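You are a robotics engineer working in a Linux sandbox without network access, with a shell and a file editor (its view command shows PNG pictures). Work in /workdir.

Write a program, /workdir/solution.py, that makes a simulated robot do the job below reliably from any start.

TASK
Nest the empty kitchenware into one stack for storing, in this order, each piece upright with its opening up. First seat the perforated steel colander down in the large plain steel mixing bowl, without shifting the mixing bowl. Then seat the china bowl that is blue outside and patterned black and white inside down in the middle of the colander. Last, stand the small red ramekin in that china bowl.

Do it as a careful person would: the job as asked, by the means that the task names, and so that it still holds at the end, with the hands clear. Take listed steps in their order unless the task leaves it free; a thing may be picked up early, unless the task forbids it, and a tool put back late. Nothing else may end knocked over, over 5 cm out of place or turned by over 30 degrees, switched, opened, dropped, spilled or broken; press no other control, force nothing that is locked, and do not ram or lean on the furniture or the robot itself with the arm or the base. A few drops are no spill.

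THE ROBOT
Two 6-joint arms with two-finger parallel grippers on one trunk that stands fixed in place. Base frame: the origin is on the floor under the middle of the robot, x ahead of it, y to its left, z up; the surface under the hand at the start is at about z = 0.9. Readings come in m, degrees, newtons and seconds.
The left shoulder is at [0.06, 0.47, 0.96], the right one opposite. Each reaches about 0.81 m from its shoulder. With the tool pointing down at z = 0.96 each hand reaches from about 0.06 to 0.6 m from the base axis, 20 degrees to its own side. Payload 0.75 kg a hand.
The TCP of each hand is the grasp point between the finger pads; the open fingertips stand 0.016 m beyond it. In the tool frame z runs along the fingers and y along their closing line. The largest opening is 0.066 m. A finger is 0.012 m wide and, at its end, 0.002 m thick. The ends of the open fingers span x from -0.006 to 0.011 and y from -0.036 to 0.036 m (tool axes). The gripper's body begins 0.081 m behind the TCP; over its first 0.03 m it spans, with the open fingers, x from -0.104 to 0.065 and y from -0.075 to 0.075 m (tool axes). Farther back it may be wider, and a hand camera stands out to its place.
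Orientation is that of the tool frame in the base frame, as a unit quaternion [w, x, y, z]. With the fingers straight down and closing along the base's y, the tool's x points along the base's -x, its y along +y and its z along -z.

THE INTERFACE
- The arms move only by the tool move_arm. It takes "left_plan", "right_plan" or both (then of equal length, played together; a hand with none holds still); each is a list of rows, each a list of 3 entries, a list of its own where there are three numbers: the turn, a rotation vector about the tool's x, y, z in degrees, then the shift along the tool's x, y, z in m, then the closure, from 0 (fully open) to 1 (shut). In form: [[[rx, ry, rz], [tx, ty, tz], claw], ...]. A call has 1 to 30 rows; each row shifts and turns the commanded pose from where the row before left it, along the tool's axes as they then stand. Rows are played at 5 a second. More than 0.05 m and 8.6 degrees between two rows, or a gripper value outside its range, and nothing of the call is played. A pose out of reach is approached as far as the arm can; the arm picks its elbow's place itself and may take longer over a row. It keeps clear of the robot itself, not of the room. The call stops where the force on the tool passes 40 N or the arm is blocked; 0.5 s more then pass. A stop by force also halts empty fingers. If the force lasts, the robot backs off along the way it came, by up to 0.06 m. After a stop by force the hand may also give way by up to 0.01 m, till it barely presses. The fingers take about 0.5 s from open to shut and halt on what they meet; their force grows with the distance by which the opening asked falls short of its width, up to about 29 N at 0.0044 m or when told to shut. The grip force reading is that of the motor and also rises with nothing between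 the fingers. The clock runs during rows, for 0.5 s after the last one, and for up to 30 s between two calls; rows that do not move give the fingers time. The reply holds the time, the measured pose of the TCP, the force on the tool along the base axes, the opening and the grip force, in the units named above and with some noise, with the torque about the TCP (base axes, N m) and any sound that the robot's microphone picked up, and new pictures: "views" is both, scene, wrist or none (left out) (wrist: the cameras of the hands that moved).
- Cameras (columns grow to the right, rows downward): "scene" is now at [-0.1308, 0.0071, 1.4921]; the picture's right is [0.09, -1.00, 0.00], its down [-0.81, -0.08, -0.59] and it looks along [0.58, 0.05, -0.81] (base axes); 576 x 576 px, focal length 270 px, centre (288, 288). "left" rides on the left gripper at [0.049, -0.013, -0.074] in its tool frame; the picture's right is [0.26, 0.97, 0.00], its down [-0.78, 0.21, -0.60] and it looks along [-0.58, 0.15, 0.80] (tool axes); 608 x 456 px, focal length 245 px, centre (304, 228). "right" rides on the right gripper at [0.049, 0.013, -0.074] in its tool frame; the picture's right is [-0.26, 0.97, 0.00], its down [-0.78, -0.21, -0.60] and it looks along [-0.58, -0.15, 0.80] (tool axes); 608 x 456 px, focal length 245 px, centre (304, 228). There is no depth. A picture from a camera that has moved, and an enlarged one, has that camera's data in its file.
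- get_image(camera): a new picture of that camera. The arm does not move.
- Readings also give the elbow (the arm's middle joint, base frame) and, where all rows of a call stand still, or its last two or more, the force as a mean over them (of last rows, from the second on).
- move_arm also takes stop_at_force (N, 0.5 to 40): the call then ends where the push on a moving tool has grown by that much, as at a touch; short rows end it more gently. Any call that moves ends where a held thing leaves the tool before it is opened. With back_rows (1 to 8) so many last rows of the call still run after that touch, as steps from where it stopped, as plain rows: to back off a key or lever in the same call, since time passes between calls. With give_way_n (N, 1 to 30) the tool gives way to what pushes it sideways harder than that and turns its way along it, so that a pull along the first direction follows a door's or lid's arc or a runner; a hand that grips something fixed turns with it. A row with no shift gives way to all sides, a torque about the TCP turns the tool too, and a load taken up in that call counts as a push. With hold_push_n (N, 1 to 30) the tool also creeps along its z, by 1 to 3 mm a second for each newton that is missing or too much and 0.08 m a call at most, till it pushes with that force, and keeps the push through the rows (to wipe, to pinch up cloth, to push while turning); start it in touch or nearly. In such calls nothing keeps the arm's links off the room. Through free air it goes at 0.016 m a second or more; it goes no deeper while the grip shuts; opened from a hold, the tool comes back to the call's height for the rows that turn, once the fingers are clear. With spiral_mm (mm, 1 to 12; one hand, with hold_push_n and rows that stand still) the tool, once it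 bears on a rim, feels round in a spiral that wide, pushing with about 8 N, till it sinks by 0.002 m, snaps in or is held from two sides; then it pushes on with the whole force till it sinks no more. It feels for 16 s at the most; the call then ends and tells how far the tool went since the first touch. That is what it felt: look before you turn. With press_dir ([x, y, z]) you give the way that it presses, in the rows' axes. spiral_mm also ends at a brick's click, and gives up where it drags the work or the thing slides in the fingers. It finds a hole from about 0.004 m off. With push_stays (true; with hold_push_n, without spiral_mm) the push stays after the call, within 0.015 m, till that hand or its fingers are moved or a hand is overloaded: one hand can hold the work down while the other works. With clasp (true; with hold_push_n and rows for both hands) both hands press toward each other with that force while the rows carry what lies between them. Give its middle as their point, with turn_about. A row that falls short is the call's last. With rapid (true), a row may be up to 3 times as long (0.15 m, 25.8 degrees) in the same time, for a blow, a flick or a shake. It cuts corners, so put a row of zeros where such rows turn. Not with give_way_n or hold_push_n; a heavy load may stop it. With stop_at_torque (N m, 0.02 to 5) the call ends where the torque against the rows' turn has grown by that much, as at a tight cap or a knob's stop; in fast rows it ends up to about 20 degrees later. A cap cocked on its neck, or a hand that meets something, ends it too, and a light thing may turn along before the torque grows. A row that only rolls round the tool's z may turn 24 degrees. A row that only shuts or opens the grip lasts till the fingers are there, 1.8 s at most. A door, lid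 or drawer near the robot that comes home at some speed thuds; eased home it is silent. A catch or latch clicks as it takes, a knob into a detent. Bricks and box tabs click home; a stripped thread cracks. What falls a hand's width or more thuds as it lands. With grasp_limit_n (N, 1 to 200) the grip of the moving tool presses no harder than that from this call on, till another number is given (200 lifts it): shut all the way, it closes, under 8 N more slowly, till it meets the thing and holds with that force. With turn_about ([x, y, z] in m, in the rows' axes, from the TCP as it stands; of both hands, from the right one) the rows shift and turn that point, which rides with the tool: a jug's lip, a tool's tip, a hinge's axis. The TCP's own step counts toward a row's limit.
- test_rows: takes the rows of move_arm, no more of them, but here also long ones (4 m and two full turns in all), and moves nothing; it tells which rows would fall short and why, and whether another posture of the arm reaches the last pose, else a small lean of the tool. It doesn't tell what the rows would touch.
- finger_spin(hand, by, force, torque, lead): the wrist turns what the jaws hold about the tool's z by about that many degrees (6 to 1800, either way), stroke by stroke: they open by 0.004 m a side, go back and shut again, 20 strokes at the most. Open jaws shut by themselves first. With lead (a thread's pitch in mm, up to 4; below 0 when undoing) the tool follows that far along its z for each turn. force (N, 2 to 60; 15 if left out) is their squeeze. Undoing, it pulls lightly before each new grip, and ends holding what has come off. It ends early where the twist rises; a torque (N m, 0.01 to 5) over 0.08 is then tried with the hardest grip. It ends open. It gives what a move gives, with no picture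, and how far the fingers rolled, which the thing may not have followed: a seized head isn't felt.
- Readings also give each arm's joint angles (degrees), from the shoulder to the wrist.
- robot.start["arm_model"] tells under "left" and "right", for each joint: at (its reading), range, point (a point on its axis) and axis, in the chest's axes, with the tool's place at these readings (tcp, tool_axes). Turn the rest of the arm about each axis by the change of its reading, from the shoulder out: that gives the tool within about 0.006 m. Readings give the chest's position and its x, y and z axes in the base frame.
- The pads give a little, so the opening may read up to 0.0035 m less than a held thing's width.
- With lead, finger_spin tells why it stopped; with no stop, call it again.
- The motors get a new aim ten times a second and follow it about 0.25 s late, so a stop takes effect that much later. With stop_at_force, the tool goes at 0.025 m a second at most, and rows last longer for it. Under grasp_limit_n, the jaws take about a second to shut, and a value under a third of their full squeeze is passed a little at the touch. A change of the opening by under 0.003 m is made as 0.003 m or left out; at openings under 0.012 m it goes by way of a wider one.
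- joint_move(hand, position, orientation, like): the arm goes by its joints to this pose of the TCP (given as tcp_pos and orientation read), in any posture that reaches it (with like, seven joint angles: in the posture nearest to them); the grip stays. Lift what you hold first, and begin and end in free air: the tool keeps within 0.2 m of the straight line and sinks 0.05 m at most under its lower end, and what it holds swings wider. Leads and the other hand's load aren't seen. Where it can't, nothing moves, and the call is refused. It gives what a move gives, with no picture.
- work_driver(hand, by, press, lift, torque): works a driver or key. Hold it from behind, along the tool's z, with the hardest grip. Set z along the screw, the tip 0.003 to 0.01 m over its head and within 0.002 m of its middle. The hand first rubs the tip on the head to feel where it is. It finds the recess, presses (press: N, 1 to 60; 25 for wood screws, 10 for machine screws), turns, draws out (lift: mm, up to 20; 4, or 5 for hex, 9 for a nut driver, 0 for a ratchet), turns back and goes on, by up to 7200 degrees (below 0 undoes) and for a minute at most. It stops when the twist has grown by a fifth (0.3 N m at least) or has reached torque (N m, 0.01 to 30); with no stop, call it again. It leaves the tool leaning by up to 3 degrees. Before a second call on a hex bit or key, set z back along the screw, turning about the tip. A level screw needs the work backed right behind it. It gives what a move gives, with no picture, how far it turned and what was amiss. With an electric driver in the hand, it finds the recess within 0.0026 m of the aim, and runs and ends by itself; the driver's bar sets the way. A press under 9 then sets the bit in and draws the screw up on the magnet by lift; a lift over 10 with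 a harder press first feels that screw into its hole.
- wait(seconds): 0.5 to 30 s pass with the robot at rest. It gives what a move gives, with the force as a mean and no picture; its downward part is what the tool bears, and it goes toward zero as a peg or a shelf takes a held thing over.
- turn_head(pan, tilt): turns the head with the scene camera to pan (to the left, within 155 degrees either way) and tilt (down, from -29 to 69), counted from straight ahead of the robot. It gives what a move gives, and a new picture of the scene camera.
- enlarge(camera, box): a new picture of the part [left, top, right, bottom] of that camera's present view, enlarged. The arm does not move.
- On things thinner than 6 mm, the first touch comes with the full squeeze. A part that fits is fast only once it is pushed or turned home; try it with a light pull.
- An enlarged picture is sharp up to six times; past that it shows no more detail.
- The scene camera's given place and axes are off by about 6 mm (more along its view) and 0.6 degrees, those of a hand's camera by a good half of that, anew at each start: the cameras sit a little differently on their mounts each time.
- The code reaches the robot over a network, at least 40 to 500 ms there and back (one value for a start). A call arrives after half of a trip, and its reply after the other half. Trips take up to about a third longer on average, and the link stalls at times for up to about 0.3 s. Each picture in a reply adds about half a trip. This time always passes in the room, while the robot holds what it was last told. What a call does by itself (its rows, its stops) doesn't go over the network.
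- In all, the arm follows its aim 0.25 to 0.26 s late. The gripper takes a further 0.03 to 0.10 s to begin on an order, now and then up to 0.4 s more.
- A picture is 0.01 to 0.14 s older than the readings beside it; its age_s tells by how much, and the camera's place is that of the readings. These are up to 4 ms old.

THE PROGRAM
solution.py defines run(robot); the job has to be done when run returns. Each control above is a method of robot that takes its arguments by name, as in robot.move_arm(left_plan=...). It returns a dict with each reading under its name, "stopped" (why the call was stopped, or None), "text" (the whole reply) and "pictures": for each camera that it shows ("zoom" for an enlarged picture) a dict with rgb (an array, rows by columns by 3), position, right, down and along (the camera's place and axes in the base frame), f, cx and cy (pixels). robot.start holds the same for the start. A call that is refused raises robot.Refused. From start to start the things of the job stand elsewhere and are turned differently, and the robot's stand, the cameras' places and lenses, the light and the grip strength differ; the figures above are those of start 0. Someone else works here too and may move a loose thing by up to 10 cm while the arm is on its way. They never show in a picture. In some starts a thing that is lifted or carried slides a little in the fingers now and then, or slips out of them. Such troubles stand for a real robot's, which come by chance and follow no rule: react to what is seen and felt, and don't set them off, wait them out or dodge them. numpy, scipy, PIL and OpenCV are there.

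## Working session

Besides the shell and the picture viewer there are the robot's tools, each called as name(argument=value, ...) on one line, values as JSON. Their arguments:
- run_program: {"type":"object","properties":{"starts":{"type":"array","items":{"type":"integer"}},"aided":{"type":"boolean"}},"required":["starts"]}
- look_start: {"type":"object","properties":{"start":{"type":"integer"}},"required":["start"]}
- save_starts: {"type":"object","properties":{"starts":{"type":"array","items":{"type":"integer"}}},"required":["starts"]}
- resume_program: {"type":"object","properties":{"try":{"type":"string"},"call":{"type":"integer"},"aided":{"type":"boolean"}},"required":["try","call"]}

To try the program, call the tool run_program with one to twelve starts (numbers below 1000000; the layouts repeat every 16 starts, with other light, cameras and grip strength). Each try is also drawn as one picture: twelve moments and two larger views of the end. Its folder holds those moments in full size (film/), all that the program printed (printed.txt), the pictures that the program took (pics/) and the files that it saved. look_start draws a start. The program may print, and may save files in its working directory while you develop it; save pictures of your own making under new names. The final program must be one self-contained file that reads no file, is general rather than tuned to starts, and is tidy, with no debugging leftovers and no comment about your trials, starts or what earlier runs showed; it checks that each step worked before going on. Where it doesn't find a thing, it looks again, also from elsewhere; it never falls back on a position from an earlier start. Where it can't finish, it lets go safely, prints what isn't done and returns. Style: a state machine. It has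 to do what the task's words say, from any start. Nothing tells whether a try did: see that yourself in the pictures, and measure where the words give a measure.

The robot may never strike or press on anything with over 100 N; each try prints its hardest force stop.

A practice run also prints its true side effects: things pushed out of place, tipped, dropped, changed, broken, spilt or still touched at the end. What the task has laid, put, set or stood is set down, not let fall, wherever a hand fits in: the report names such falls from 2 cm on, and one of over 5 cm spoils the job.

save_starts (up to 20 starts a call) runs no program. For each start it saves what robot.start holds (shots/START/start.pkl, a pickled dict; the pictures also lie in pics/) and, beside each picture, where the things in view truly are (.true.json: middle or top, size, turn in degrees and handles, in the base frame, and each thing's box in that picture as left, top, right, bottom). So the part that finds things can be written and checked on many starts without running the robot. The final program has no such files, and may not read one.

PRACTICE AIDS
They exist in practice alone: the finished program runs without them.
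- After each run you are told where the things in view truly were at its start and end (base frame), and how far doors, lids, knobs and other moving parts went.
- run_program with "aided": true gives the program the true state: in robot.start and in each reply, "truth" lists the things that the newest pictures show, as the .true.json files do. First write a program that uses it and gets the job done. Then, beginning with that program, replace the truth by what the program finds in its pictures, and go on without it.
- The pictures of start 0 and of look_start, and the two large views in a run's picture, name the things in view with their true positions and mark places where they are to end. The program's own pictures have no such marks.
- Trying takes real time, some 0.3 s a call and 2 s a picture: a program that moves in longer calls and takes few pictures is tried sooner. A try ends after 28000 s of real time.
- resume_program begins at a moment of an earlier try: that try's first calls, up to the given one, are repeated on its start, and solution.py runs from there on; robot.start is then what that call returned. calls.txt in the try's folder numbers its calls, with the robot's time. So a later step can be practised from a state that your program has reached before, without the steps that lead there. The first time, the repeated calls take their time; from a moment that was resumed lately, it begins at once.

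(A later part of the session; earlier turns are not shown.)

```bash
cd /workdir/dev && cat p5_job.py; cat dev_tail.py; cat mk.sh
```

```text
# ---------------------------------------------------------------- the cameras

HEAD_POSES = ((0, 48), (-25, 48), (25, 48))
SCOUTED = ((0.55, 0.3), (0.62, 0.0), (0.35, 0.0))     # places that a hand camera looks at, on its own side

Sighting = namedtuple('Sighting', 'rim handles')


class Camera:
    """A camera, with a correction of its given place and axes."""
    doubt = 1.0                 # how far off it is without that, against the scene camera

    def __init__(self, robot, name, arms):
        self.robot, self.name, self.arms = robot, name, arms
        self.correction = UNMOVED
        self.whole = None

    def view(self, picture):
        """A view in which the arms are left out."""
        view = View(picture)
        for arm in self.arms:
            if arm.hand == self.name:
                for part in arm.parts()[:2]:
                    view.hide(view.cover(part, 0.0015))
        view.move(self.correction)
        for arm in self.arms:
            if arm.hand != self.name:
                for part in arm.parts():
                    if view.depth(part).min() > 0.05:
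                        view.hide(view.cover(part, 0.005))
        return view

    def zoom(self, points, margin):
        """An enlarged view of these points and margin (m) round them."""
        size = np.array(self.whole.free.shape[::-1])
        pixels = self.whole.pixel(points)
        low, high = pixels.min(0), pixels.max(0)
        half = (high - low).max() / 2 + margin * self.whole.focal / self.whole.depth(points).mean()
        half = np.clip(half, size.max() / 12, size.min() / 2)
        middle = np.clip((low + high) / 2, half, size - half)
        corners = [int(round(value)) for value in np.r_[middle - half, middle + half]]
        return self.view(self.robot.enlarge(camera=self.name, box=corners)['pictures']['zoom'])

    def align(self, seen, true):
        """Correct the camera so that a rim that it has seen comes to lie where it truly is."""
        righting = swing(seen.axis, true.axis)
        motion = Pose(true.centre - righting @ seen.centre, righting)
        self.correction = chained(motion, self.correction)
        self.whole.move(motion)

    def levelled(self, rim, z):
        """Where a rim is that is known to be level and at the height z, whatever the camera's own tilt."""
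        eye = self.whole.eye
        return Rim(self.whole.at_height(eye + swing(rim.axis, UP) @ (rim.centre - eye), z), UP)

    def examine(self, ware, place):
        """What a close look shows of this piece standing upright about a place, or None."""
        guess = Rim(place, UP)
        view = self.zoom(rim_points(ware, guess), 0.035)
        rim = fit_rim([view], ware, guess, 0.016, 2.0 * self.doubt)
        if not rim or degrees_between(rim.axis, UP) > 7 * self.doubt:
            return None
        if abs((view.eye[2] - place[2]) / (view.eye[2] - rim.centre[2]) - 1) > 0.06 * self.doubt:
            return None
        if ware.colour:
            return Sighting(rim, None) if colour_match(view, ware, rim.centre[None], rim.axis)[0] > 0.2 else None
        handles, strength = find_handles(view, COLANDER, rim)
        if (strength > 0.2) != bool(ware.handle):
            return None
        return Sighting(rim, handles if ware.handle else None)

    def search(self, ware, z, known):
        """Search the last whole view for a piece with its rim at the height z, apart from the known ones."""
        for place in likely_places(self.whole, ware, z, WORK_AREA, 4):
            if all(level_distance(place, rim.centre) > other.radius for other, rim in known):
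                sighting = self.examine(ware, place)
                if sighting:
                    return sighting
        return None


class Head(Camera):
    def face(self, pan, tilt):
        self.whole = self.view(self.robot.turn_head(pan=pan, tilt=tilt)['pictures'][self.name])


class HandCamera(Camera):
    """Its correction holds only until its arm moves."""
    doubt = 1.8

    def look(self):
        self.correction = UNMOVED
        self.whole = self.view(self.robot.get_image(camera=self.name)['pictures'][self.name])
        return self.whole


# ---------------------------------------------------------------- the job

MAX_SETBACKS = 5                # for one piece
ON_COUNTER = (0.008, 0.008, 0.002)      # how far off the place of a standing thing may be, along x, y and z


class Job:
    """The state machine. Each state is a method that returns the next state; a Setback leads to recover."""

    def __init__(self, robot):
        self.arms = [Arm(robot, hand) for hand in ('left', 'right')]
        self.head = Head(robot, 'scene', self.arms)
        self.hand_cameras = {arm: HandCamera(robot, arm.hand, self.arms) for arm in self.arms}
        self.stack = []             # what is nested so far, from the mixing bowl up
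        self.loose = {}             # rims of the other pieces
        self.witnesses = []         # the cameras that are lined up on the stack
        self.setbacks = 0
        self.arm = None             # the arm that moves the present piece
        self.pinch = None           # its plan
        self.pickup = None          # the tool's pose when it took the piece
        self.grip = None            # the tool's true pose in the piece's rim frame
        self.read_grip = None       # the same for the tool's pose as it is read
        self.side = None            # the bearing of the pinch over the stack

    def run(self):
        state = self.survey
        while state:
            try:
                state = state()
            except Setback as problem:
                print(f'{self.ware.name}: {problem}')
                self.setbacks += 1
                state = self.recover if self.setbacks <= MAX_SETBACKS else self.give_up

    @property
    def ware(self):
        return ORDER[len(self.stack)]

    @property
    def landmark(self):
        """The piece that has the top rim of the stack."""
        return self.stack[:2][-1]

    # ------------------------------------------------------------ looking

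    def find(self, ware, z, known):
        """Find a piece with its rim at the height z: from the head, then from the free hands."""
        for pan, tilt in HEAD_POSES:
            self.head.face(pan, tilt)
            sighting = self.head.search(ware, z, known)
            if sighting:
                return sighting._replace(rim=Rim(self.head.whole.at_height(sighting.rim.centre, z), UP))
        for arm in [arm for arm in reversed(self.arms) if not arm.holding]:
            camera = self.hand_cameras[arm]
            for x, y in SCOUTED:
                arm.travel([arm.lookout(np.array([x, arm.sign * y, z]))], 0.04)
                camera.look()
                sighting = camera.search(ware, z, known)
                if sighting:
                    break
            arm.park()
            if sighting:
                return sighting._replace(rim=camera.levelled(sighting.rim, z))
        raise Setback(f'the {ware.name} is not to be seen')

    def shift_stack(self, rim):
        """Take note of where the landmark now is."""
        shift = (rim.centre - self.landmark.rim.centre) * [1, 1, 0]
        self.stack = [Standing(ware, Rim(old.centre + shift, old.axis)) for ware, old in self.stack]

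    def stack_views(self, rim):
        """Close views of the stack and of the present piece about this pose."""
        points = np.concatenate([rim_points(*self.landmark), rim_points(self.ware, rim)])
        return [camera.zoom(points, 0.025) for camera in self.witnesses]

    def fit_in_stack(self, views, guess, shift, tilt):
        """The present piece, over or in the stack; searched for more widely if it isn't near the guess."""
        views = [view.into(*self.landmark) for view in views]
        return fit_rim(views, self.ware, guess, shift, tilt) or fit_rim(views, self.ware, guess, 0.025, 14.0)

    def grip_on(self, rim):
        pose = self.arm.pose
        return chained(inverse(rim_frame(rim, pose.p - rim.centre)), pose)

    def held_rim(self, grip):
        return rim_of(chained(self.arm.pose, inverse(grip)))

    def feel(self):
        """Measure with the hand camera how the piece sits in the fingers."""
        if not self.arm.holding:
            raise Setback('it is not in the fingers')
        view, guess = self.hand_cameras[self.arm].look(), self.held_rim(self.grip)
        rim = fit_rim([view], self.ware, guess, 0.005, 5.0, least=0.1)
        if rim:
            change = chained(inverse(self.grip), self.grip_on(rim))
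            self.grip, self.read_grip = chained(self.grip, change), chained(self.read_grip, change)

    # ------------------------------------------------------------ states

    def survey(self):
        """Find the mixing bowl, and level the scene camera on it."""
        for arm in self.arms:
            arm.park()
        z = COUNTER_Z + MIXING_BOWL.height
        guess = self.find(MIXING_BOWL, z, []).rim
        seen = fit_rim([self.head.zoom(rim_points(MIXING_BOWL, guess), 0.03)], MIXING_BOWL, guess, 0.016, 2.0)
        if not seen:
            raise Setback('it does not show from the head')
        self.stack = [Standing(MIXING_BOWL, self.head.levelled(seen, z))]
        self.head.align(seen, self.landmark.rim)
        return self.locate

    def locate(self):
        """Find the next piece, and choose the hand and the pinch for it."""
        ware = self.ware
        for arm in self.arms:
            arm.park()
        rim, handles = self.find(ware, COUNTER_Z + ware.height, self.stack)
        self.loose[ware] = rim
        others = [Standing(*item) for item in self.loose.items() if item[0] is not ware]
        pinches = [plan_pinch(arm, ware, rim, handles, self.stack, others) for arm in self.arms]
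        if not any(pinches):
            raise Setback('no hand reaches it')
        self.pinch = min(filter(None, pinches), key=lambda pinch: pinch.cost)
        self.arm = self.pinch.arm
        return self.sight_stack

    def sight_stack(self):
        """Line up the scene camera and the camera of the free hand on the stack."""
        ware, rim = self.landmark
        self.head.face(*HEAD_POSES[0])
        seen = fit_rim([self.head.zoom(rim_points(ware, rim), 0.03)], ware, rim, ON_COUNTER, 1.0)
        if not seen:
            print('The stack is not where it was.')
            self.shift_stack(self.find(ware, rim.centre[2], []).rim)
            raise Setback('the stack has been moved')
        self.shift_stack(seen)
        self.witnesses = [self.head]
        rim = self.landmark.rim
        free_arm, = (arm for arm in self.arms if arm is not self.arm)
        free_arm.travel([free_arm.lookout(rim.centre)], 0.04)
        camera = self.hand_cameras[free_arm]
        seen = fit_rim([camera.look()], ware, rim, 0.025, 3.0)
        seen = seen and fit_rim([camera.zoom(rim_points(ware, seen), 0.03)], ware, seen, 0.008, 2.0)
        if seen:
            camera.align(seen, rim)
            self.witnesses.append(camera)
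        return self.carry if self.arm.holding else self.approach

    def approach(self):
        arm, ware = self.arm, self.ware
        hover = backed(self.pinch_pose(self.loose[ware]), ware.pinch_depth + HOVER)
        above = hover.p + max(0.03, top_of(self.stack) + 0.1 - hover.p[2]) * UP
        arm.opening = APPROACH_GAP
        arm.travel([arm.leant(Pose(above, hover.R), above), hover])
        return self.close_in

    def pinch_pose(self, rim):
        return chained(rim_frame(rim, self.pinch.outward), self.pinch.astride)

    def close_in(self):
        """Find the rim with the hand camera and put the fingers astride it."""
        arm, ware = self.arm, self.ware
        expected = self.loose[ware]
        rim = fit_rim([self.hand_cameras[arm].look()], ware, expected, 0.014, 3.5)
        if not rim or np.linalg.norm(rim.centre - expected.centre) > 0.04:
            raise Setback('it is not where it was')
        goal = self.pinch_pose(rim)
        arm.steer([backed(goal, ware.pinch_depth + 0.015), backed(goal, 0.008)], 0.012)
        arm.steer([goal], 0.006)
        if np.linalg.norm(arm.pose.p - goal.p) > 0.012:
            raise Setback('the fingers did not get round its rim')
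        self.grip = self.pinch.grip
        self.read_grip = Pose(self.grip.p + (rim.centre - expected.centre) * UP, self.grip.R)
        return self.grasp

    def grasp(self):
        self.arm.set_gap(0.0)
        self.pickup = self.arm.pose
        self.feel()
        return self.lift

    def lift(self):
        """Take the piece straight up until it is higher than the stack."""
        arm, ware = self.arm, self.ware
        start = chained(arm.pose, inverse(self.read_grip))
        middle, side = start.p - ware.height / 2 * start.R[:, 2], bearing(start.R[:, 0])
        bottom, top = foot_of(ware, rim_of(start))[2], top_of(self.stack)
        heights = np.linspace(min(bottom, top), top, 4)
        arm.travel([passing_over(arm, ware, self.read_grip, middle, side, z) for z in heights], 0.014)
        self.feel()
        return self.carry

    def carry(self):
        arm, ware = self.arm, self.ware
        seating = plan_seating(arm, ware, self.grip, self.read_grip, self.stack)
        self.side = seating.side
        arm.travel(swing_over(arm, ware, self.read_grip, self.stack[-1].rim.centre, self.side, top_of(self.stack)), 0.022)
        self.feel()
        return self.lower

    def lower(self):
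        """Lower the piece in ever shorter steps, measuring it and the stack after each."""
        arm, ware = self.arm, self.ware
        error = None                # the tool's true pose, in the frame of the one that is read
        landings = 0
        for _ in range(12):
            guess = self.held_rim(self.read_grip)
            views = self.stack_views(guess)
            rim = self.fit_in_stack(views, guess, 0.006 if error else 0.014, 3.0)
            if not rim:
                raise Setback('it does not show over the stack')
            self.read_grip = self.grip_on(rim)
            error = error or chained(inverse(self.read_grip), self.grip)
            self.grip = chained(self.read_grip, error)
            seen = fit_rim([view.past(ware, rim) for view in views], *self.landmark, ON_COUNTER, 0.5, least=0.15)
            if seen and level_distance(seen.centre, self.landmark.rim.centre) > 0.003:
                self.shift_stack(seen)
            if not seen and foot_of(ware, rim)[2] > top_of(self.stack):
                return self.stand_off
            seating = plan_seating(arm, ware, self.grip, self.read_grip, self.stack, self.side)
            height = foot_of(ware, rim)[2] - foot_of(ware, rim_of(seating.frame))[2]
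            if height < 0.003 or landings == 2:
                break
            if height < 0.011:
                landings += 1
            aim = Pose(seating.frame.p + (0.43 * height if height >= 0.011 else 0) * UP, seating.frame.R)
            arm.steer([carrying(arm, ware, self.read_grip, aim)], np.clip(height / 8, 0.004, 0.014))
        if height + seating.rise > 0.04:
            raise Setback('it does not go down into the stack')
        return self.release

    def stand_off(self):
        """Take the piece back to over its old place, so that the stack can be seen."""
        arm, ware = self.arm, self.ware
        home = chained(self.pickup, inverse(self.read_grip))
        arm.travel(swing_over(arm, ware, self.read_grip, home.p, bearing(home.R[:, 0]), top_of(self.stack)), 0.022)
        return self.sight_stack

    def release(self):
        self.let_go()
        return self.inspect

    def let_go(self):
        """Open the fingers a little and draw them off the rim."""
        arm = self.arm
        if arm.opening < RELEASE_GAP:
            arm.set_gap(RELEASE_GAP)
        start = arm.pose
        way = unit(UP - start.R[:, 2])
        length = max(0.06, top_of(self.stack) + 0.1 - start.p[2])
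        poses = [Pose(start.p + distance * way, start.R) for distance in (0.02, 0.04, length)]
        poses = [arm.leant(pose, pose.p + TIP * pose.R[:, 2]) for pose in poses]
        arm.steer(poses[:2], 0.008)
        arm.travel(poses[2:], 0.02)
        arm.park()

    def inspect(self):
        ware = self.ware
        seat = seat_in(self.stack[-1], ware)
        rim = self.fit_in_stack(self.stack_views(seat), seat, 0.008, 4.0)
        if not rim:
            raise Setback('it does not show in the stack')
        self.loose.pop(ware)
        self.stack.append(Standing(ware, rim))
        self.setbacks = 0
        return self.locate if len(self.stack) < len(ORDER) else None

    def recover(self):
        if not self.stack:
            return self.survey
        if self.arm and self.arm.holding:
            return self.lift
        if self.arm:
            self.let_go()
        return self.locate

    def give_up(self):
        print('Not done:', ', '.join(ware.name for ware in ORDER[max(1, len(self.stack)):]))
        return None


def run(robot):
    Job(robot).run()


# ======== development wrapper (not part of the final program) ========
import pickle as _pk, time as _time, traceback as _tb, sys as _sys
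np.set_printoptions(precision=1, suppress=True, linewidth=200)
_NAMES = {'mixing bowl': 'steel mixing bowl', 'colander': 'colander', 'china bowl': 'serving bowl', 'ramekin': 'ramekin'}
_S = dict(truth={}, log=[], fits=[], clock=0, n=0, job=None, pic=None, score=0, mix=None)

class _Spy:
    def __init__(s, robot):
        s._r = robot; s.start = robot.start; s.Refused = robot.Refused
        s._note('start', {}, robot.start)
    def _note(s, name, kw, r):
        if r.get('pictures'):
            _S['pic'] = _S['n']
            _S['truth'].update({t['name']: dict(t, n=_S['n']) for t in r.get('truth') or []})
        _S['clock'] = r.get('clock', _S['clock'])
        d = {k: v for k, v in r.items() if k != 'pictures'}
        d.update(call=name, kw=kw, n=_S['n'], cams={c: {k: v for k, v in p.items() if k != 'rgb'} for c, p in (r.get('pictures') or {}).items()})
        _S['log'].append(d)
    def __getattr__(s, name):
        def f(**kw):
            r = getattr(s._r, name)(**kw)
            _S['n'] += 1
            s._note(name, kw, r)
            if name == 'move_arm':
                h = 'left' if 'left_plan' in kw else 'right'
                arm = [a for a in _S['job'].arms if a.hand == h][0]
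                snd = [l for l in r['text'].split('\n') if 'sound' in l.lower() or 'thud' in l.lower()]
                print(f"   #{_S['n']} {h[0]} t={r['clock']} p={np.array(r[h+'_tcp_pos'])*1000} lag={(np.array(r[h+'_tcp_pos'])-arm.aim.p)*1000} F={np.linalg.norm(r[h+'_force']):.0f} gap={r[h+'_finger_gap']*1000:.1f} over={arm.overreach(arm.aim)*1000:.0f}", r['stopped'] or '', *snd)
            return r
        return f

def _true(ware):
    return _S['truth'].get(_NAMES[ware.name])

_view = Camera.view
def _v(self, picture):
    v = _view(self, picture); v.n = _S['pic']; v.cam = self.name
    return v
Camera.view = _v
_judged = judged
def judged(ware, rim, score):
    _S['score'] = score; _S['rim'] = rim
    return _judged(ware, rim, score)
_fit_rim = fit_rim
def fit_rim(views, ware, guess, shift, tilt, **kw):
    f = _fit_rim(views, ware, guess, shift, tilt, **kw)
    t = _true(ware); rim = _S['rim']
    mid = rim.centre - ware.height / 2 * rim.axis
    err = f"err={(mid - t['centre']) * 1000} true={np.array(t['centre'])*1000} tilt {t['tilt']}{'' if t['n'] >= views[0].n else ' OLD'}" if t else f'at {mid*1000}'
    print(f"   #{views[0].n} fit {ware.name[:3]} {''.join(v.cam[0] for v in views)} s={_S['score']:.2f}{'' if f else ' FAIL'} move={(rim.centre - guess.centre) * 1000} axis={np.degrees(rim.axis[:2])} {err}")
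    _S['fits'].append(dict(n=views[0].n, ware=ware.name, guess=tuple(guess), shift=shift, tilt=tilt, kw=kw, rim=tuple(rim), ok=bool(f), support=_S['score'], truth=t, state=_S.get('state'),
        views=[dict(n=v.n, cam=v.cam, eye=v.eye, axes=v.axes, free=np.packbits(v.free > .5)) for v in views]))
    return f

def _wrap(name, fmt):
    g = globals()[name]
    def w(*a, **k):
        r = g(*a, **k)
        s = fmt(r, *a)
        if s: print('     ', name, s)
        return r
    globals()[name] = w
def _g(g): return f"[r {g.p[0]*1000:.0f} d {-(g.p+TIP*g.R[:,2])[2]*1000:.0f} {np.degrees(np.arcsin(-g.R[:2,2])).round()}]"
_wrap('find_handles', lambda r, *a: f'{np.degrees(r[0]):.0f} {r[1]:.2f}')
_wrap('colour_match', lambda r, *a: f'{r[0]:.2f}' if len(r) == 1 else '')
_wrap('plan_pinch', lambda r, *a: f'{r.arm.hand} {np.degrees(bearing(r.outward)):.0f} {_g(r.astride)} cost {r.cost*1000:.1f}' if r else '')
def _seat(r, arm, ware, grip, rg, stack, side=None):
    if grip is rg: return
    seat = foot_of(ware, seat_in(stack[-1], ware)); goal = foot_of(ware, rim_of(r.frame))
    now = foot_of(ware, rim_of(chained(arm.pose, inverse(rg))))
    return f'side {np.degrees(wrapped(r.side - bearing(arm.shoulder - seat))):.0f} tip {np.degrees(np.arcsin(r.frame.R[2,0])):.0f} foot {(goal - seat)*1000} now {(now - goal)*1000} grip {_g(grip)} read {_g(rg)}'
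_wrap('plan_seating', _seat)

def _state(name):
    g = getattr(Job, name)
    def w(self, *a, **k):
        print(f'== {name} {ORDER[min(3, len(self.stack))].name} t={_S["clock"]}'); _S['state'] = name
        return g(self, *a, **k)
    setattr(Job, name, w)
for _n in 'survey locate sight_stack approach close_in grasp lift carry lower stand_off release inspect give_up recover put_back finish'.split():
    if hasattr(Job, _n): _state(_n)

def run(robot):
    spy = _Spy(robot)
    out = _sys.stdout
    with open('dev.txt', 'w') as fh:
        _sys.stdout = fh
        try:
            _S['job'] = Job(spy)
            _S['job'].run()
            for w in ORDER:
                t = _true(w)
                if t: print(' END', w.name, t['centre'], 'tilt', t['tilt'], t['foot_top_z'])
        except Exception:
            print(_tb.format_exc()); print(_tb.format_exc()[-600:], file=out)
        finally:
            _sys.stdout = out
            _pk.dump(dict(log=_S['log'], fits=_S['fits']), open('log.pkl', 'wb'))
    print(''.join(l for l in open('dev.txt') if l[0] not in ' =')[-900:])
#!/bin/sh
cd /workdir/dev
cat p1_base.py p2_vision.py p3_arm.py p4_plan.py p5_job.py > core.py
if [ "$1" = final ]; then cp core.py ../solution.py; else cat core.py dev_tail.py > ../solution.py; fi
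python3 -m py_compile ../solution.py
```

```bash
cd /workdir/runs/006_start7 && ls && cut -c1-210 dev.txt
```

```text
calls.txt
dev.txt
film
film.png
log.pkl
pics
printed.txt
solution.py
== survey mixing bowl t=0.0
   #1 r t=2.5 p=[ 302.2 -471.7 1156.5] lag=[ 2.2 -1.6 -3.5] F=17 gap=66.0 over=-123 
   #3 fit mix s s=0.81 move=[-6.2  2.5  4.6] axis=[-0.   0.4] err=[-4.1 -2.9  5.1] true=[ 398. -125.  962.] tilt 0
      find_handles 34 0.11
   #4 fit mix s s=0.80 move=[-5.   1.3  4.6] axis=[-0.   0.4] err=[-4.1 -2.9  5.1] true=[ 398. -125.  962.] tilt 0
== locate colander t=4.0
   #6 fit col s s=0.78 move=[ 0.7 -1.6 -2.4] axis=[ 0.  -0.1] err=[ 5.7 -1.5 -1.9] true=[460. 230. 962.] tilt 0
      find_handles 90 0.70
      plan_pinch left 149 [r 111 d 26 [ 12. -27.]] cost 10.9
      plan_pinch right -130 [r 112 d 24 [43.  9.]] cost 37.4
== sight_stack colander t=7.7
   #8 fit mix s s=0.80 move=[-0.1 -0.   0.1] axis=[ 0. -0.] err=[-0.6 -0.2  0.6] true=[ 398. -125.  962.] tilt 0
   #9 r t=14.7 p=[ 246.3 -281.5 1304.3] lag=[-3.1 -5.   0. ] F=24 gap=66.0 over=-15 
   #10 fit mix r s=0.64 move=[17.6  1.3  1.4] axis=[-2.9  1.6] err=[20.1 -0.6  2. ] true=[ 398. -125.  962.] tilt 0
   #11 fit mix r s=0.76 move=[-0.3 -1.9  3.5] axis=[-1.2 -0.5] err=[18.  -0.3  5.4] true=[ 398. -125.  962.] tilt 0
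== approach colander t=14.7
   #12 l t=19.6 p=[ 371.9  323.5 1080.1] lag=[0.  1.8 4.3] F=7 gap=46.1 over=-154 
== close_in colander t=19.6
   #13 fit col l s=0.14 FAIL move=[-5.   4.1  0.9] axis=[-0.2  0.3] err=[-47.1  51.9   0.4] true=[505. 179. 963.] tilt 0
colander: it is not where it was
== recover colander t=19.6
   #14 l t=22.6 p=[ 370.2  331.7 1111.2] lag=[-2.6 -0.2 -3.3] F=16 gap=46.1 over=-128 
   #15 l t=24.3 p=[ 370.9  338.6 1137.2] lag=[-2.4 -0.2 -0.9] F=18 gap=46.1 over=-111 
   #16 l t=27.4 p=[ 304.7  468.8 1158.8] lag=[ 4.7 -1.1 -1.2] F=16 gap=46.1 over=-123 
== locate colander t=27.4
   #17 r t=30.1 p=[ 296.5 -471.6 1164.3] lag=[-3.5 -1.5  4.3] F=7 gap=66.0 over=-123 
   #19 fit col s s=0.72 move=[ 4.9  1.9 -2.8] axis=[ 0.  -0.1] err=[ 5.9 -2.  -2.3] true=[509. 174. 962.] tilt 0
      find_handles 90 0.82
      plan_pinch left 146 [r 111 d 26 [ 12. -27.]] cost 10.9
      plan_pinch right -150 [r 111 d 24 [31. 27.]] cost 32.1
== sight_stack colander t=31.4
   #21 fit mix s s=0.80 move=[0. 0. 0.] axis=[ 0. -0.] err=[-0.6 -0.2  0.5] true=[ 398. -125.  962.] tilt 0
   #22 r t=38.4 p=[ 247.1 -281.  1304.7] lag=[-2.3 -4.5  0.4] F=24 gap=66.0 over=-15 
   #23 fit mix r s=0.67 move=[17.6  1.8  2.1] axis=[-2.8  0.7] err=[20.1  0.8  2.7] true=[ 398. -125.  962.] tilt 0
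   #24 fit mix r s=0.79 move=[-0.5 -2.4  3. ] axis=[-1.1 -0.5] err=[17.8 -0.2  5.6] true=[ 398. -125.  962.] tilt 0
== approach colander t=38.4
   #25 l t=43.3 p=[ 424.1  270.4 1077.5] lag=[-0.4  1.2  1.7] F=9 gap=46.1 over=-102 
== close_in colander t=43.3
   #26 fit col l s=0.66 move=[ 1.1  5.1 -8.7] axis=[ 1.5 -0. ] err=[ 1.6  2.1 -8.2] true=[509. 174. 962.] tilt 0
   #27 l t=46.5 p=[ 421.9  243.1 1014.2] lag=[0.7 2.2 2.5] F=8 gap=46.1 over=-129 
   #28 l t=48.2 p=[ 420.5  238.6 1007.1] lag=[1.2 2.8 3.1] F=8 gap=46.1 over=-133 
== grasp colander t=48.2
   #29 l t=50.3 p=[ 420.3  238.2 1006.7] lag=[1.  2.4 2.7] F=7 gap=4.1 over=-133 
   #30 fit col l s=0.55 move=[ 2.  -2.3 -1.1] axis=[-0.6  1.7] err=[  6.3  -1.9 -10.2] true=[509. 174. 963.] tilt 0
== lift colander t=50.3
   #31 l t=54.9 p=[ 422.3  238.6 1169.2] lag=[ 1.5  1.8 -6.5] F=31 gap=4.6 over=-26 
   #32 fit col l s=0.65 move=[ 1.5 -1.6 -1.7] axis=[-2.9  0.9] err=[12.1 -7.4 -6.3] true=[ 510.  180. 1114.] tilt 6
== carry colander t=54.9
      plan_seating side 40 tip 3 foot [0.  0.  3.1] now [127.3 297.  141.4] grip [r 116 d 9 [  7. -27.]] read [r 116 d 18 [  7. -27.]]
   #33 l t=60.3 p=[ 282.6  -73.4 1159.1] lag=[  0.5   0.1 -14.4] F=24 gap=4.8 over=-3 
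   #34 fit col l s=0.73 move=[ 1.  -1.2 -0.4] axis=[-8.8 12.6] err=[21.8 -3.4 -5.9] true=[ 380. -124. 1121.] tilt 11
== lower colander t=60.3
   #35 fit col sr s=0.76 move=[-8.7 -0.2 -1.6] axis=[ 3.8 10.5] err=[-2.1  0.6 -0.2] true=[ 380. -124. 1121.] tilt 11
   #35 fit mix sr s=0.79 move=[-0.2  0.   0.2] axis=[ 0.  -0.1] err=[-0.9 -0.1  0.7] true=[ 398. -125.  962.] tilt 0
      plan_seating side 40 tip 1 foot [0. 0. 1.] now [-23.6  -9.7 148.9] grip [r 117 d 4 [  5. -27.]] read [r 107 d 36 [ 17. -24.]]
   #37 l t=65.3 p=[ 297.9  -87.5 1080.9] lag=[ -0.2   0.5 -11.4] F=15 gap=4.8 over=-5 
   #38 fit col sr s=0.68 move=[ 0.6 -0.2 -0.7] axis=[0.3 1. ] err=[-0.4 -0.2 -0.5] true=[ 399. -125. 1041.] tilt 1
   #38 fit mix sr s=0.67 move=[-0.9  0.1  1. ] axis=[ 0.2 -0.5] err=[-1.7  0.4  1.5] true=[ 398. -125.  962.] tilt 0
      plan_seating side 40 tip 1 foot [0. 0. 1.] now [ 0.8 -1.  67.5] grip [r 118 d 4 [  5. -27.]] read [r 107 d 36 [ 17. -24.]]
   #40 l t=69.3 p=[ 297.7  -89.2 1043.5] lag=[ -0.9  -0.4 -12.3] F=10 gap=4.8 over=-17 
   #41 fit col sr s=0.71 move=[-0.2  0.2  0.7] axis=[ 1.1 -0.6] err=[-0.7 -0.1 -0.5] true=[ 398. -126. 1002.] tilt 1
   #41 fit mix sr s=0.62 move=[-0.4  0.1  0.1] axis=[0.1 0.1] err=[-1.1 -0.2  0.6] true=[ 398. -125.  962.] tilt 0
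      plan_seating side 40 tip 1 foot [0. 0. 1.] now [-1.3 -0.2 28.5] grip [r 118 d 5 [  5. -27.]] read [r 107 d 37 [ 17. -24.]]
   #43 l t=73.3 p=[ 299.4  -88.9 1020.8] lag=[ -0.2  -0.9 -18.3] F=19 gap=4.8 over=-26 
   #44 fit col sr s=0.74 move=[-0.4  0.2 -0.1] axis=[ 1.3 -1.1] err=[-1.5 -0.1 -0. ] true=[ 400. -125.  978.] tilt 1
   #44 fit mix sr s=0.63 move=[-2.3  1.6 -0.6] axis=[-0.  0.] err=[-1.9  1.3 -1.1] true=[ 397. -125.  963.] tilt 1
      plan_seating side 40 tip 1 foot [0. 0. 1.] now [-0.4  1.3  5. ] grip [r 117 d 5 [  5. -27.]] read [r 107 d 37 [ 17. -24.]]
   #46 l t=76.7 p=[ 297.6  -89.1 1018.7] lag=[ -1.7  -1.4 -14.3] F=26 gap=4.8 over=-32 
   #47 fit col sr s=0.75 move=[0.1 0.1 1.4] axis=[ 0.3 -0.3] err=[-0.3  0.1 -0.2] true=[ 398. -126.  979.] tilt 0
   #47 fit mix sr s=0.62 move=[-4.9  1.5 -1.2] axis=[-0.2  0.1] err=[-3.2  1.2 -2.7] true=[ 396. -125.  964.] tilt 2
      plan_seating side 40 tip 1 foot [0. 0. 1.] now [ 4.8 -1.8  5.8] grip [r 117 d 5 [  5. -28.]] read [r 107 d 37 [ 17. -25.]]
   #49 l t=80.2 p=[ 294.   -87.4 1015.8] lag=[ -1.7  -1.8 -12.5] F=24 gap=4.3 over=-36 
   #50 fit col sr s=0.77 move=[-2.3 -1.9  4.9] axis=[-2.1 -0.6] err=[-0.9  0.3  0.6] true=[ 395. -127.  980.] tilt 3
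   #50 fit mix sr s=0.61 move=[-5.2  0.5 -1.1] axis=[-0.4  0.1] err=[-5.3  1.6 -4.6] true=[ 393. -125.  966.] tilt 4
      plan_seating side 41 tip 1 foot [0. 0. 1.] now [ 9.1 -2.8  7.6] grip [r 116 d 5 [  3. -29.]] read [r 106 d 38 [ 15. -26.]]
== release colander t=80.2
   #52 l t=84.9 p=[ 294.   -87.2 1016. ] lag=[ -1.7  -1.6 -12.3] F=5 gap=13.9 over=-36 
   #53 l t=87.4 p=[ 295.3  -76.1 1034.6] lag=[  1.8  -0.8 -32.3] F=10 gap=14.2 over=-27 
   #54 l t=89.2 p=[ 289.6  -62.4 1095.3] lag=[  1.8  -3.4 -25.8] F=13 gap=14.2 over=-8 
   #55 l t=93.3 p=[ 305.3  471.3 1157.5] lag=[ 5.3  1.4 -2.5] F=14 gap=14.2 over=-123 
== inspect colander t=93.3
   #56 fit col sr s=0.78 move=[ 5.8 -0.7  2.1] axis=[3.6 0.6] err=[-0.8  0.4  0.2] true=[ 390. -125.  974.] tilt 3
== locate china bowl t=93.3
   #58 r t=97.4 p=[ 296.5 -472.5 1162.3] lag=[-3.5 -2.4  2.3] F=9 gap=66.0 over=-123 
   #60 fit chi s s=0.99 move=[ 2.3 -0.9  0.2] axis=[ 0.1 -0. ] err=[-2.7  2.1  0.7] true=[ 365. -418.  937.] tilt 0
      colour_match 0.78
      plan_pinch right -170 [r 90 d 25 [16. -0.]] cost 8.7
== sight_stack china bowl t=98.8
   #62 fit col s s=0.82 move=[ 0.8 -0.4 -0.9] axis=[3.4 0.5] err=[ 0.2  0.2 -0.7] true=[ 390. -125.  974.] tilt 3
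   #63 l t=106.4 p=[ 256.6  121.9 1277.5] lag=[-0.4  2.7 -2.2] F=29 gap=14.2 over=-10 
   #64 fit col l s=0.82 move=[ -1.2   8.1 -12.4] axis=[ 4.8 -0.6] err=[ -2.5   9.4 -12.1] true=[ 390. -125.  974.] tilt 3
   #65 fit col l s=0.87 move=[ 0.4 -0.4 -0.2] axis=[ 4.8 -0.4] err=[ -2.1   8.9 -12.3] true=[ 390. -125.  974.] tilt 3
== approach china bowl t=106.4
   #66 r t=112.3 p=[ 254.2 -435.8 1032.2] lag=[-0.9 -0.6 -0.9] F=12 gap=46.1 over=-288 
== close_in china bowl t=112.3
   #67 fit chi r s=0.95 move=[ 1.6 -8.6  2. ] axis=[-2.1  0.9] err=[ 0.5 -7.2  2.5] true=[ 365. -418.  937.] tilt 0
   #68 r t=115.5 p=[ 274.9 -439.6  976. ] lag=[0.1 0.7 3.5] F=9 gap=46.1 over=-335 
   #69 r t=117.4 p=[ 276.  -440.5  963.2] lag=[-0.2  0.7  2.8] F=6 gap=46.1 over=-340 
== grasp china bowl t=117.4
   #70 r t=119.6 p=[ 276.4 -440.5  963.3] lag=[0.2 0.7 2.9] F=6 gap=9.1 over=-340 
   #71 fit chi r s=0.97 move=[-2.   0.  -0.7] axis=[-2.   0.2] err=[-0.6 -6.5  1.3] true=[ 364. -418.  937.] tilt 0
== lift china bowl t=119.6
   #72 r t=124.4 p=[ 274.  -442.  1149.9] lag=[-3.4 -1.4 -3.5] F=18 gap=8.2 over=-170 
   #73 fit chi r s=0.83 move=[ 1.4 -1.6  0.8] axis=[3.3 1.8] err=[ 1.5 -7.8  9.2] true=[ 358. -421. 1113.] tilt 8
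== carry china bowl t=124.4
      plan_seating side 10 tip 12 foot [0.  0.  6.8] now [ -30.3 -304.6  141.2] grip [r 88 d 30 [19.  1.]] read [r 88 d 28 [19.  1.]]
   #74 r t=129.1 p=[ 343.5 -200.3 1144.2] lag=[-1.8 -2.7 -3.6] F=22 gap=8.2 over=-87 
   #75 fit chi r s=0.85 move=[-0.9  0.3 -4.4] axis=[4.9 2.6] err=[ 0.4 -2.4  2.8] true=[ 388. -126. 1114.] tilt 5
== lower china bowl t=129.1
   #76 fit chi sl s=0.69 move=[-2.   1.6 -1.1] axis=[4.  2.6] err=[-1.2 -0.8 -0.3] true=[ 388. -126. 1114.] tilt 5
   #76 fit col sl s=0.81 move=[-0.2  0.1 -0.3] axis=[3.4 0.6] err=[-0.   0.2 -0.1] true=[ 390. -125.  974.] tilt 3
      plan_seating side 10 tip 12 foot [ 0.   0.  12.8] now [ -3.4  -3.1 128.8] grip [r 87 d 32 [23. -2.]] read [r 87 d 28 [23. -2.]]
   #78 r t=133.7 p=[ 348.3 -186.1 1086.4] lag=[-0.9 -2.8  1.6] F=2 gap=8.2 over=-102 
   #79 fit chi sl s=0.90 move=[ 1.9 -0.8 -1.7] axis=[6.4 9.8] err=[ 1.5 -0.6 -0.3] true=[ 393. -119. 1044.] tilt 12
   #79 fit col sl s=0.78 move=[-0.2  0.1 -0.2] axis=[3.6 0.7] err=[-0.3 -0.   0. ] true=[ 390. -125.  974.] tilt 3
      plan_seating side 10 tip 11 foot [ 1.1  1.7 13.7] now [ 1.6 -2.2 58.5] grip [r 87 d 31 [24. -1.]] read [r 88 d 27 [23. -1.]]
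   #81 r t=137.7 p=[ 348.2 -183.5 1049.1] lag=[-0.3 -0.6 -1.4] F=7 gap=8.2 over=-126 
   #82 fit chi sl s=0.72 move=[-2.1  4.5  4. ] axis=[5.5 7. ] err=[-1.3  6.2  3.4] true=[ 393. -116. 1007.] tilt 12
   #82 fit col sl s=0.68 move=[ 0.2 -0.1 -0.9] axis=[3.4 0.4] err=[ 0.3  0.2 -0.7] true=[ 390. -125.  974.] tilt 3
      plan_seating side 10 tip 12 foot [ 1.1  1.7 18.3] now [-0.5  9.4 20.2] grip [r 90 d 31 [21. -3.]] read [r 91 d 27 [20. -3.]]
   #84 r t=141.5 p=[ 346.3 -187.5 1042.7] lag=[-0.9 -1.4 -0.6] F=7 gap=8.2 over=-124 
   #85 fit chi sl s=0.98 move=[ 1.7 -5.2 -2.9] axis=[ 6.9 12.2] err=[ 0.4 -0.3 -0.2] true=[ 393. -124.  998.] tilt 14
   #85 fit col sl s=0.72 move=[-0.   0.1 -0.6] axis=[3.6 0.3] err=[-0.1  0.5 -0.3] true=[ 390. -125.  974.] tilt 3
      plan_seating side 10 tip 12 foot [ 0.   0.  12.9] now [ 1.3 -6.8 13.8] grip [r 87 d 32 [24. -1.]] read [r 87 d 28 [23. -1.]]
   #87 r t=145.1 p=[ 348.7 -185.2 1033.1] lag=[ 0.3 -0.7  0.1] F=7 gap=8.2 over=-134 
   #88 fit chi sl s=0.98 move=[-0.3 -0.3  0.7] axis=[7.2 9.7] err=[-0.1 -0.8  0.8] true=[ 393. -118.  990.] tilt 12
   #88 fit col sl s=0.74 move=[0.4 1.8 0.1] axis=[3.9 0.9] err=[ 0.1  0.6 -0.7] true=[ 390. -124.  975.] tilt 4
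      plan_seating side 10 tip 12 foot [ 0.   0.  12.1] now [0.6 0.3 7.3] grip [r 86 d 31 [23. -1.]] read [r 87 d 28 [23. -1.]]
   #90 r t=148.4 p=[ 348.8 -187.4 1023.9] lag=[ 1.4 -2.6 -1.6] F=14 gap=8.2 over=-140 
   #91 fit chi sl s=0.99 move=[-0.6  0.4  2.1] axis=[5.8 9.3] err=[ 0.3 -1.3  0.5] true=[ 393. -119.  983.] tilt 11
   #91 fit col sl s=0.75 move=[0.9 3.3 0.3] axis=[3.7 0.8] err=[-0.2  0.1 -0.5] true=[ 391. -122.  975.] tilt 4
      plan_seating side 10 tip 12 foot [ 0.   0.  11.3] now [ 1.1 -4.3  0.7] grip [r 86 d 32 [22. -1.]] read [r 87 d 28 [22. -1.]]
== release china bowl t=148.4
   #93 r t=152.2 p=[ 348.  -186.9 1023.8] lag=[ 0.6 -2.1 -1.7] F=3 gap=14.4 over=-140 
   #94 r t=154.4 p=[ 345.9 -187.9 1052.1] lag=[  1.   -0.3 -13.2] F=8 gap=14.2 over=-118 
   #95 r t=156.7 p=[ 339.4 -195.8 1143.6] lag=[-1.  -0.2 -1.7] F=16 gap=14.2 over=-68 
   #96 r t=159.4 p=[ 301.9 -470.6 1155.9] lag=[ 1.9 -0.5 -4.1] F=16 gap=14.2 over=-123 
== inspect china bowl t=159.4
   #97 fit chi sl s=0.98 move=[ 1.2 -3.7 -0.3] axis=[2.5 0.5] err=[-0.1 -0.2  1. ] true=[ 388. -126.  971.] tilt 2
== locate ramekin t=159.4
   #99 l t=164.0 p=[ 299.3  469.9 1164.5] lag=[-0.7  0.   4.5] F=6 gap=14.2 over=-123 
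   #101 fit ram s s=0.86 move=[-2.2  4.2 -1.4] axis=[0.9 1.2] err=[-1.6 -2.3 -1.4] true=[ 634. -264.  923.] tilt 0
      colour_match 0.26
      plan_pinch right 180 [r 43 d 18 [4. 9.]] cost 2.3
== sight_stack ramekin t=165.4
   #103 fit col s s=0.80 move=[-1.1 -1.  -0.4] axis=[2.3 0.3] err=[ 0.1 -0.4 -0.3] true=[ 391. -122.  974.] tilt 2
   #104 l t=173.1 p=[ 254.4  121.2 1277.7] lag=[-2.1 -0.1 -2. ] F=28 gap=14.2 over=-11 
   #105 fit col l s=0.82 move=[  0.1   7.4 -13.1] axis=[ 4.  -0.5] err=[ -1.6   7.9 -12.8] true=[ 391. -122.  974.] tilt 2
   #106 fit col l s=0.84 move=[-0.1  0.   0.2] axis=[ 3.6 -0.6] err=[ -1.2   8.  -12.7] true=[ 391. -122.  974.] tilt 2
== approach ramekin t=173.1
   #107 r t=179.4 p=[ 583.2 -277.5 1004.9] lag=[-0.7 -1.6 -1.1] F=32 gap=46.1 over=-1 
== close_in ramekin t=179.4
   #108 fit ram r s=0.97 move=[ 2.2 -0.1 -1.5] axis=[-0.8 -1.5] err=[-0.7 -0.6 -1.5] true=[ 634. -264.  923.] tilt 0
   #109 r t=182.4 p=[ 590.9 -267.8  953.6] lag=[ 0.3 -1.9  2.9] F=10 gap=46.1 over=-17 
   #110 r t=184.0 p=[ 590.5 -265.6  942.8] lag=[ 0.3 -1.4  4. ] F=9 gap=46.1 over=-21 
== grasp ramekin t=184.0
   #111 r t=186.1 p=[ 590.3 -265.2  942.2] lag=[ 0.1 -1.   3.4] F=17 gap=5.3 over=-21 
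   #112 fit ram r s=0.94 move=[-3.2  1.1 -2. ] axis=[-0.9 -0.7] err=[-3.   0.1 -3. ] true=[ 633. -263.  923.] tilt 0
== lift ramekin t=186.1
   #113 r t=190.9 p=[ 591.9 -265.8 1102.2] lag=[  6.    0.9 -26.1] F=38 gap=5.3 over=-3 
   #114 fit ram r s=0.92 move=[ 1.3  0.2 -2.3] axis=[-17.1  -5.3] err=[-0.1  0.8 -2.9] true=[ 638. -263. 1092.] tilt 15
== carry ramekin t=190.9
      plan_seating side -30 tip 3 foot [0.  0.  0.3] now [ 258.8 -132.8  127.3] grip [r 40 d 12 [ 3. 10.]] read [r 40 d 14 [ 3. 10.]]
   #115 r t=195.6 p=[ 355.8 -137.6 1119.7] lag=[  5.6   0.6 -14.2] F=28 gap=5.3 over=-34 
   #116 fit ram r s=0.96 move=[ 0.3 -0.4 -0.4] axis=[3.2 1.1] err=[-1.9  1.7 -4.5] true=[ 395. -129. 1096.] tilt 6
== lower ramekin t=195.6
   #117 fit ram sl s=0.76 move=[ 3.6 -1.2  3.1] axis=[5.2 2.1] err=[1.  0.2 0.1] true=[ 395. -129. 1096.] tilt 6
   #117 fit col sl s=0.76 move=[-0.1  0.  -0.1] axis=[2.7 0.5] err=[-0.4 -0.6  0.1] true=[ 391. -122.  974.] tilt 2
      plan_seating side -30 tip 2 foot [0.  0.  0.4] now [  8.4  -2.2 131.8] grip [r 40 d 13 [ 4. 10.]] read [r 43 d 19 [ 6. 10.]]
   #119 r t=200.4 p=[ 342.  -140.1 1042.7] lag=[  2.1  -0.2 -13.6] F=22 gap=5.3 over=-98 
   #120 fit ram sl s=0.78 move=[-1.2  0.  -1.2] axis=[ 3.5 -0.5] err=[-0.9  1.  -0.4] true=[ 382. -129. 1021.] tilt 2
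   #120 fit col sl s=0.76 move=[-0.   0.1 -0.4] axis=[2.9 0.2] err=[-0.5 -0.2 -0.2] true=[ 391. -122.  974.] tilt 2
      plan_seating side -30 tip 2 foot [0.  0.  0.4] now [-5.8 -0.4 56.2] grip [r 39 d 12 [6. 8.]] read [r 42 d 19 [7. 9.]]
   #122 r t=204.4 p=[ 345.4 -139.2 1019.4] lag=[ 0.9 -0.5 -4. ] F=13 gap=5.3 over=-114 
   #123 fit ram sl s=0.85 move=[ 0.1 -0.6 -0.6] axis=[ 0.8 -0.9] err=[-0.6  0.7 -0.8] true=[ 386. -128.  999.] tilt 1
   #123 fit col sl s=0.71 move=[0.1 0.4 0.6] axis=[3.4 0.5] err=[-0.9 -0.2  0.8] true=[ 391. -122.  974.] tilt 2
      plan_seating side -30 tip 2 foot [0.  0.  0.4] now [-0.4  0.5 33.8] grip [r 39 d 12 [5. 8.]] read [r 42 d 18 [6. 9.]]
   #125 r t=208.4 p=[ 345.1 -139.6 1009.2] lag=[-0.7 -1.1  3.9] F=3 gap=5.3 over=-117 
   #126 fit ram sl s=0.89 move=[-0.7  0.1  0.8] axis=[1.1 0.7] err=[-0.8  0.3  0.7] true=[ 385. -128.  988.] tilt 2
   #126 fit col sl s=0.70 move=[-0.2  0.6  1.3] axis=[3.5 0.7] err=[-1.4 -0.3  1.5] true=[ 391. -122.  974.] tilt 2
      plan_seating side -30 tip 2 foot [0.  0.  0.4] now [-1.7 -0.5 24.3] grip [r 38 d 13 [5. 9.]] read [r 41 d 19 [7. 9.]]
   #128 r t=212.2 p=[ 346.7 -137.4  996.5] lag=[-1.4  0.2  4.5] F=5 gap=5.3 over=-120 
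   #129 fit ram sl s=0.87 move=[ 2.  -2.5 -2.8] axis=[3.  2.8] err=[ 0.1 -3.1 -2.4] true=[ 387. -126.  975.] tilt 2
   #129 fit col sl s=0.69 move=[0.  0.6 1.2] axis=[3.5 0.7] err=[-1.1 -0.3  1.4] true=[ 391. -122.  974.] tilt 2
      plan_seating side -30 tip 2 foot [0.  0.  0.4] now [ 0.4 -2.7  8.3] grip [r 40 d 11 [ 6. 11.]] read [r 43 d 17 [ 8. 12.]]
   #131 r t=216.0 p=[ 348.1 -137.9  984.3] lag=[0.6 1.4 1.7] F=17 gap=5.3 over=-133 
   #132 fit ram sl s=0.89 move=[ 0.9 -1.  -1.6] axis=[ 2.2 -0.1] err=[ 2.1 -3.1 -4.5] true=[ 387. -124.  964.] tilt 0
   #132 fit col sl s=0.69 move=[-0.3  0.7  1. ] axis=[3.2 0.7] err=[-1.2 -0.1  1.2] true=[ 391. -122.  974.] tilt 2
      plan_seating side -30 tip 2 foot [0.  0.  0.4] now [ 2.8  0.4 -4.9] grip [r 41 d 9 [ 6. 10.]] read [r 43 d 15 [ 7. 11.]]
== release ramekin t=216.0
   #134 r t=219.8 p=[ 348.3 -138.8  983.6] lag=[0.8 0.5 1. ] F=9 gap=14.2 over=-133 
   #135 r t=222.0 p=[ 345.  -143.4 1007.1] lag=[ -1.7   0.3 -15.3] F=10 gap=14.2 over=-116 
   #136 r t=224.7 p=[ 343.3 -158.2 1146.4] lag=[-2.  -1.8  1.5] F=23 gap=14.2 over=-46 
   #137 r t=228.2 p=[ 303.6 -470.  1157.2] lag=[ 3.6  0.1 -2.8] F=17 gap=14.2 over=-123 
== inspect ramekin t=228.2
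   #138 fit ram sl s=0.94 move=[1.2 3.3 0.7] axis=[2.7 0.2] err=[-1.4  0.7  1.7] true=[ 387. -125.  963.] tilt 2
 END mixing bowl [0.391, -0.122, 0.962] tilt 0 [0.9, 1.025]
 END colander [0.391, -0.122, 0.974] tilt 2 [0.907, 1.041]
 END china bowl [0.388, -0.126, 0.971] tilt 2 [0.93, 1.013]
 END ramekin [0.387, -0.125, 0.963] tilt 2 [0.938, 0.988]
```

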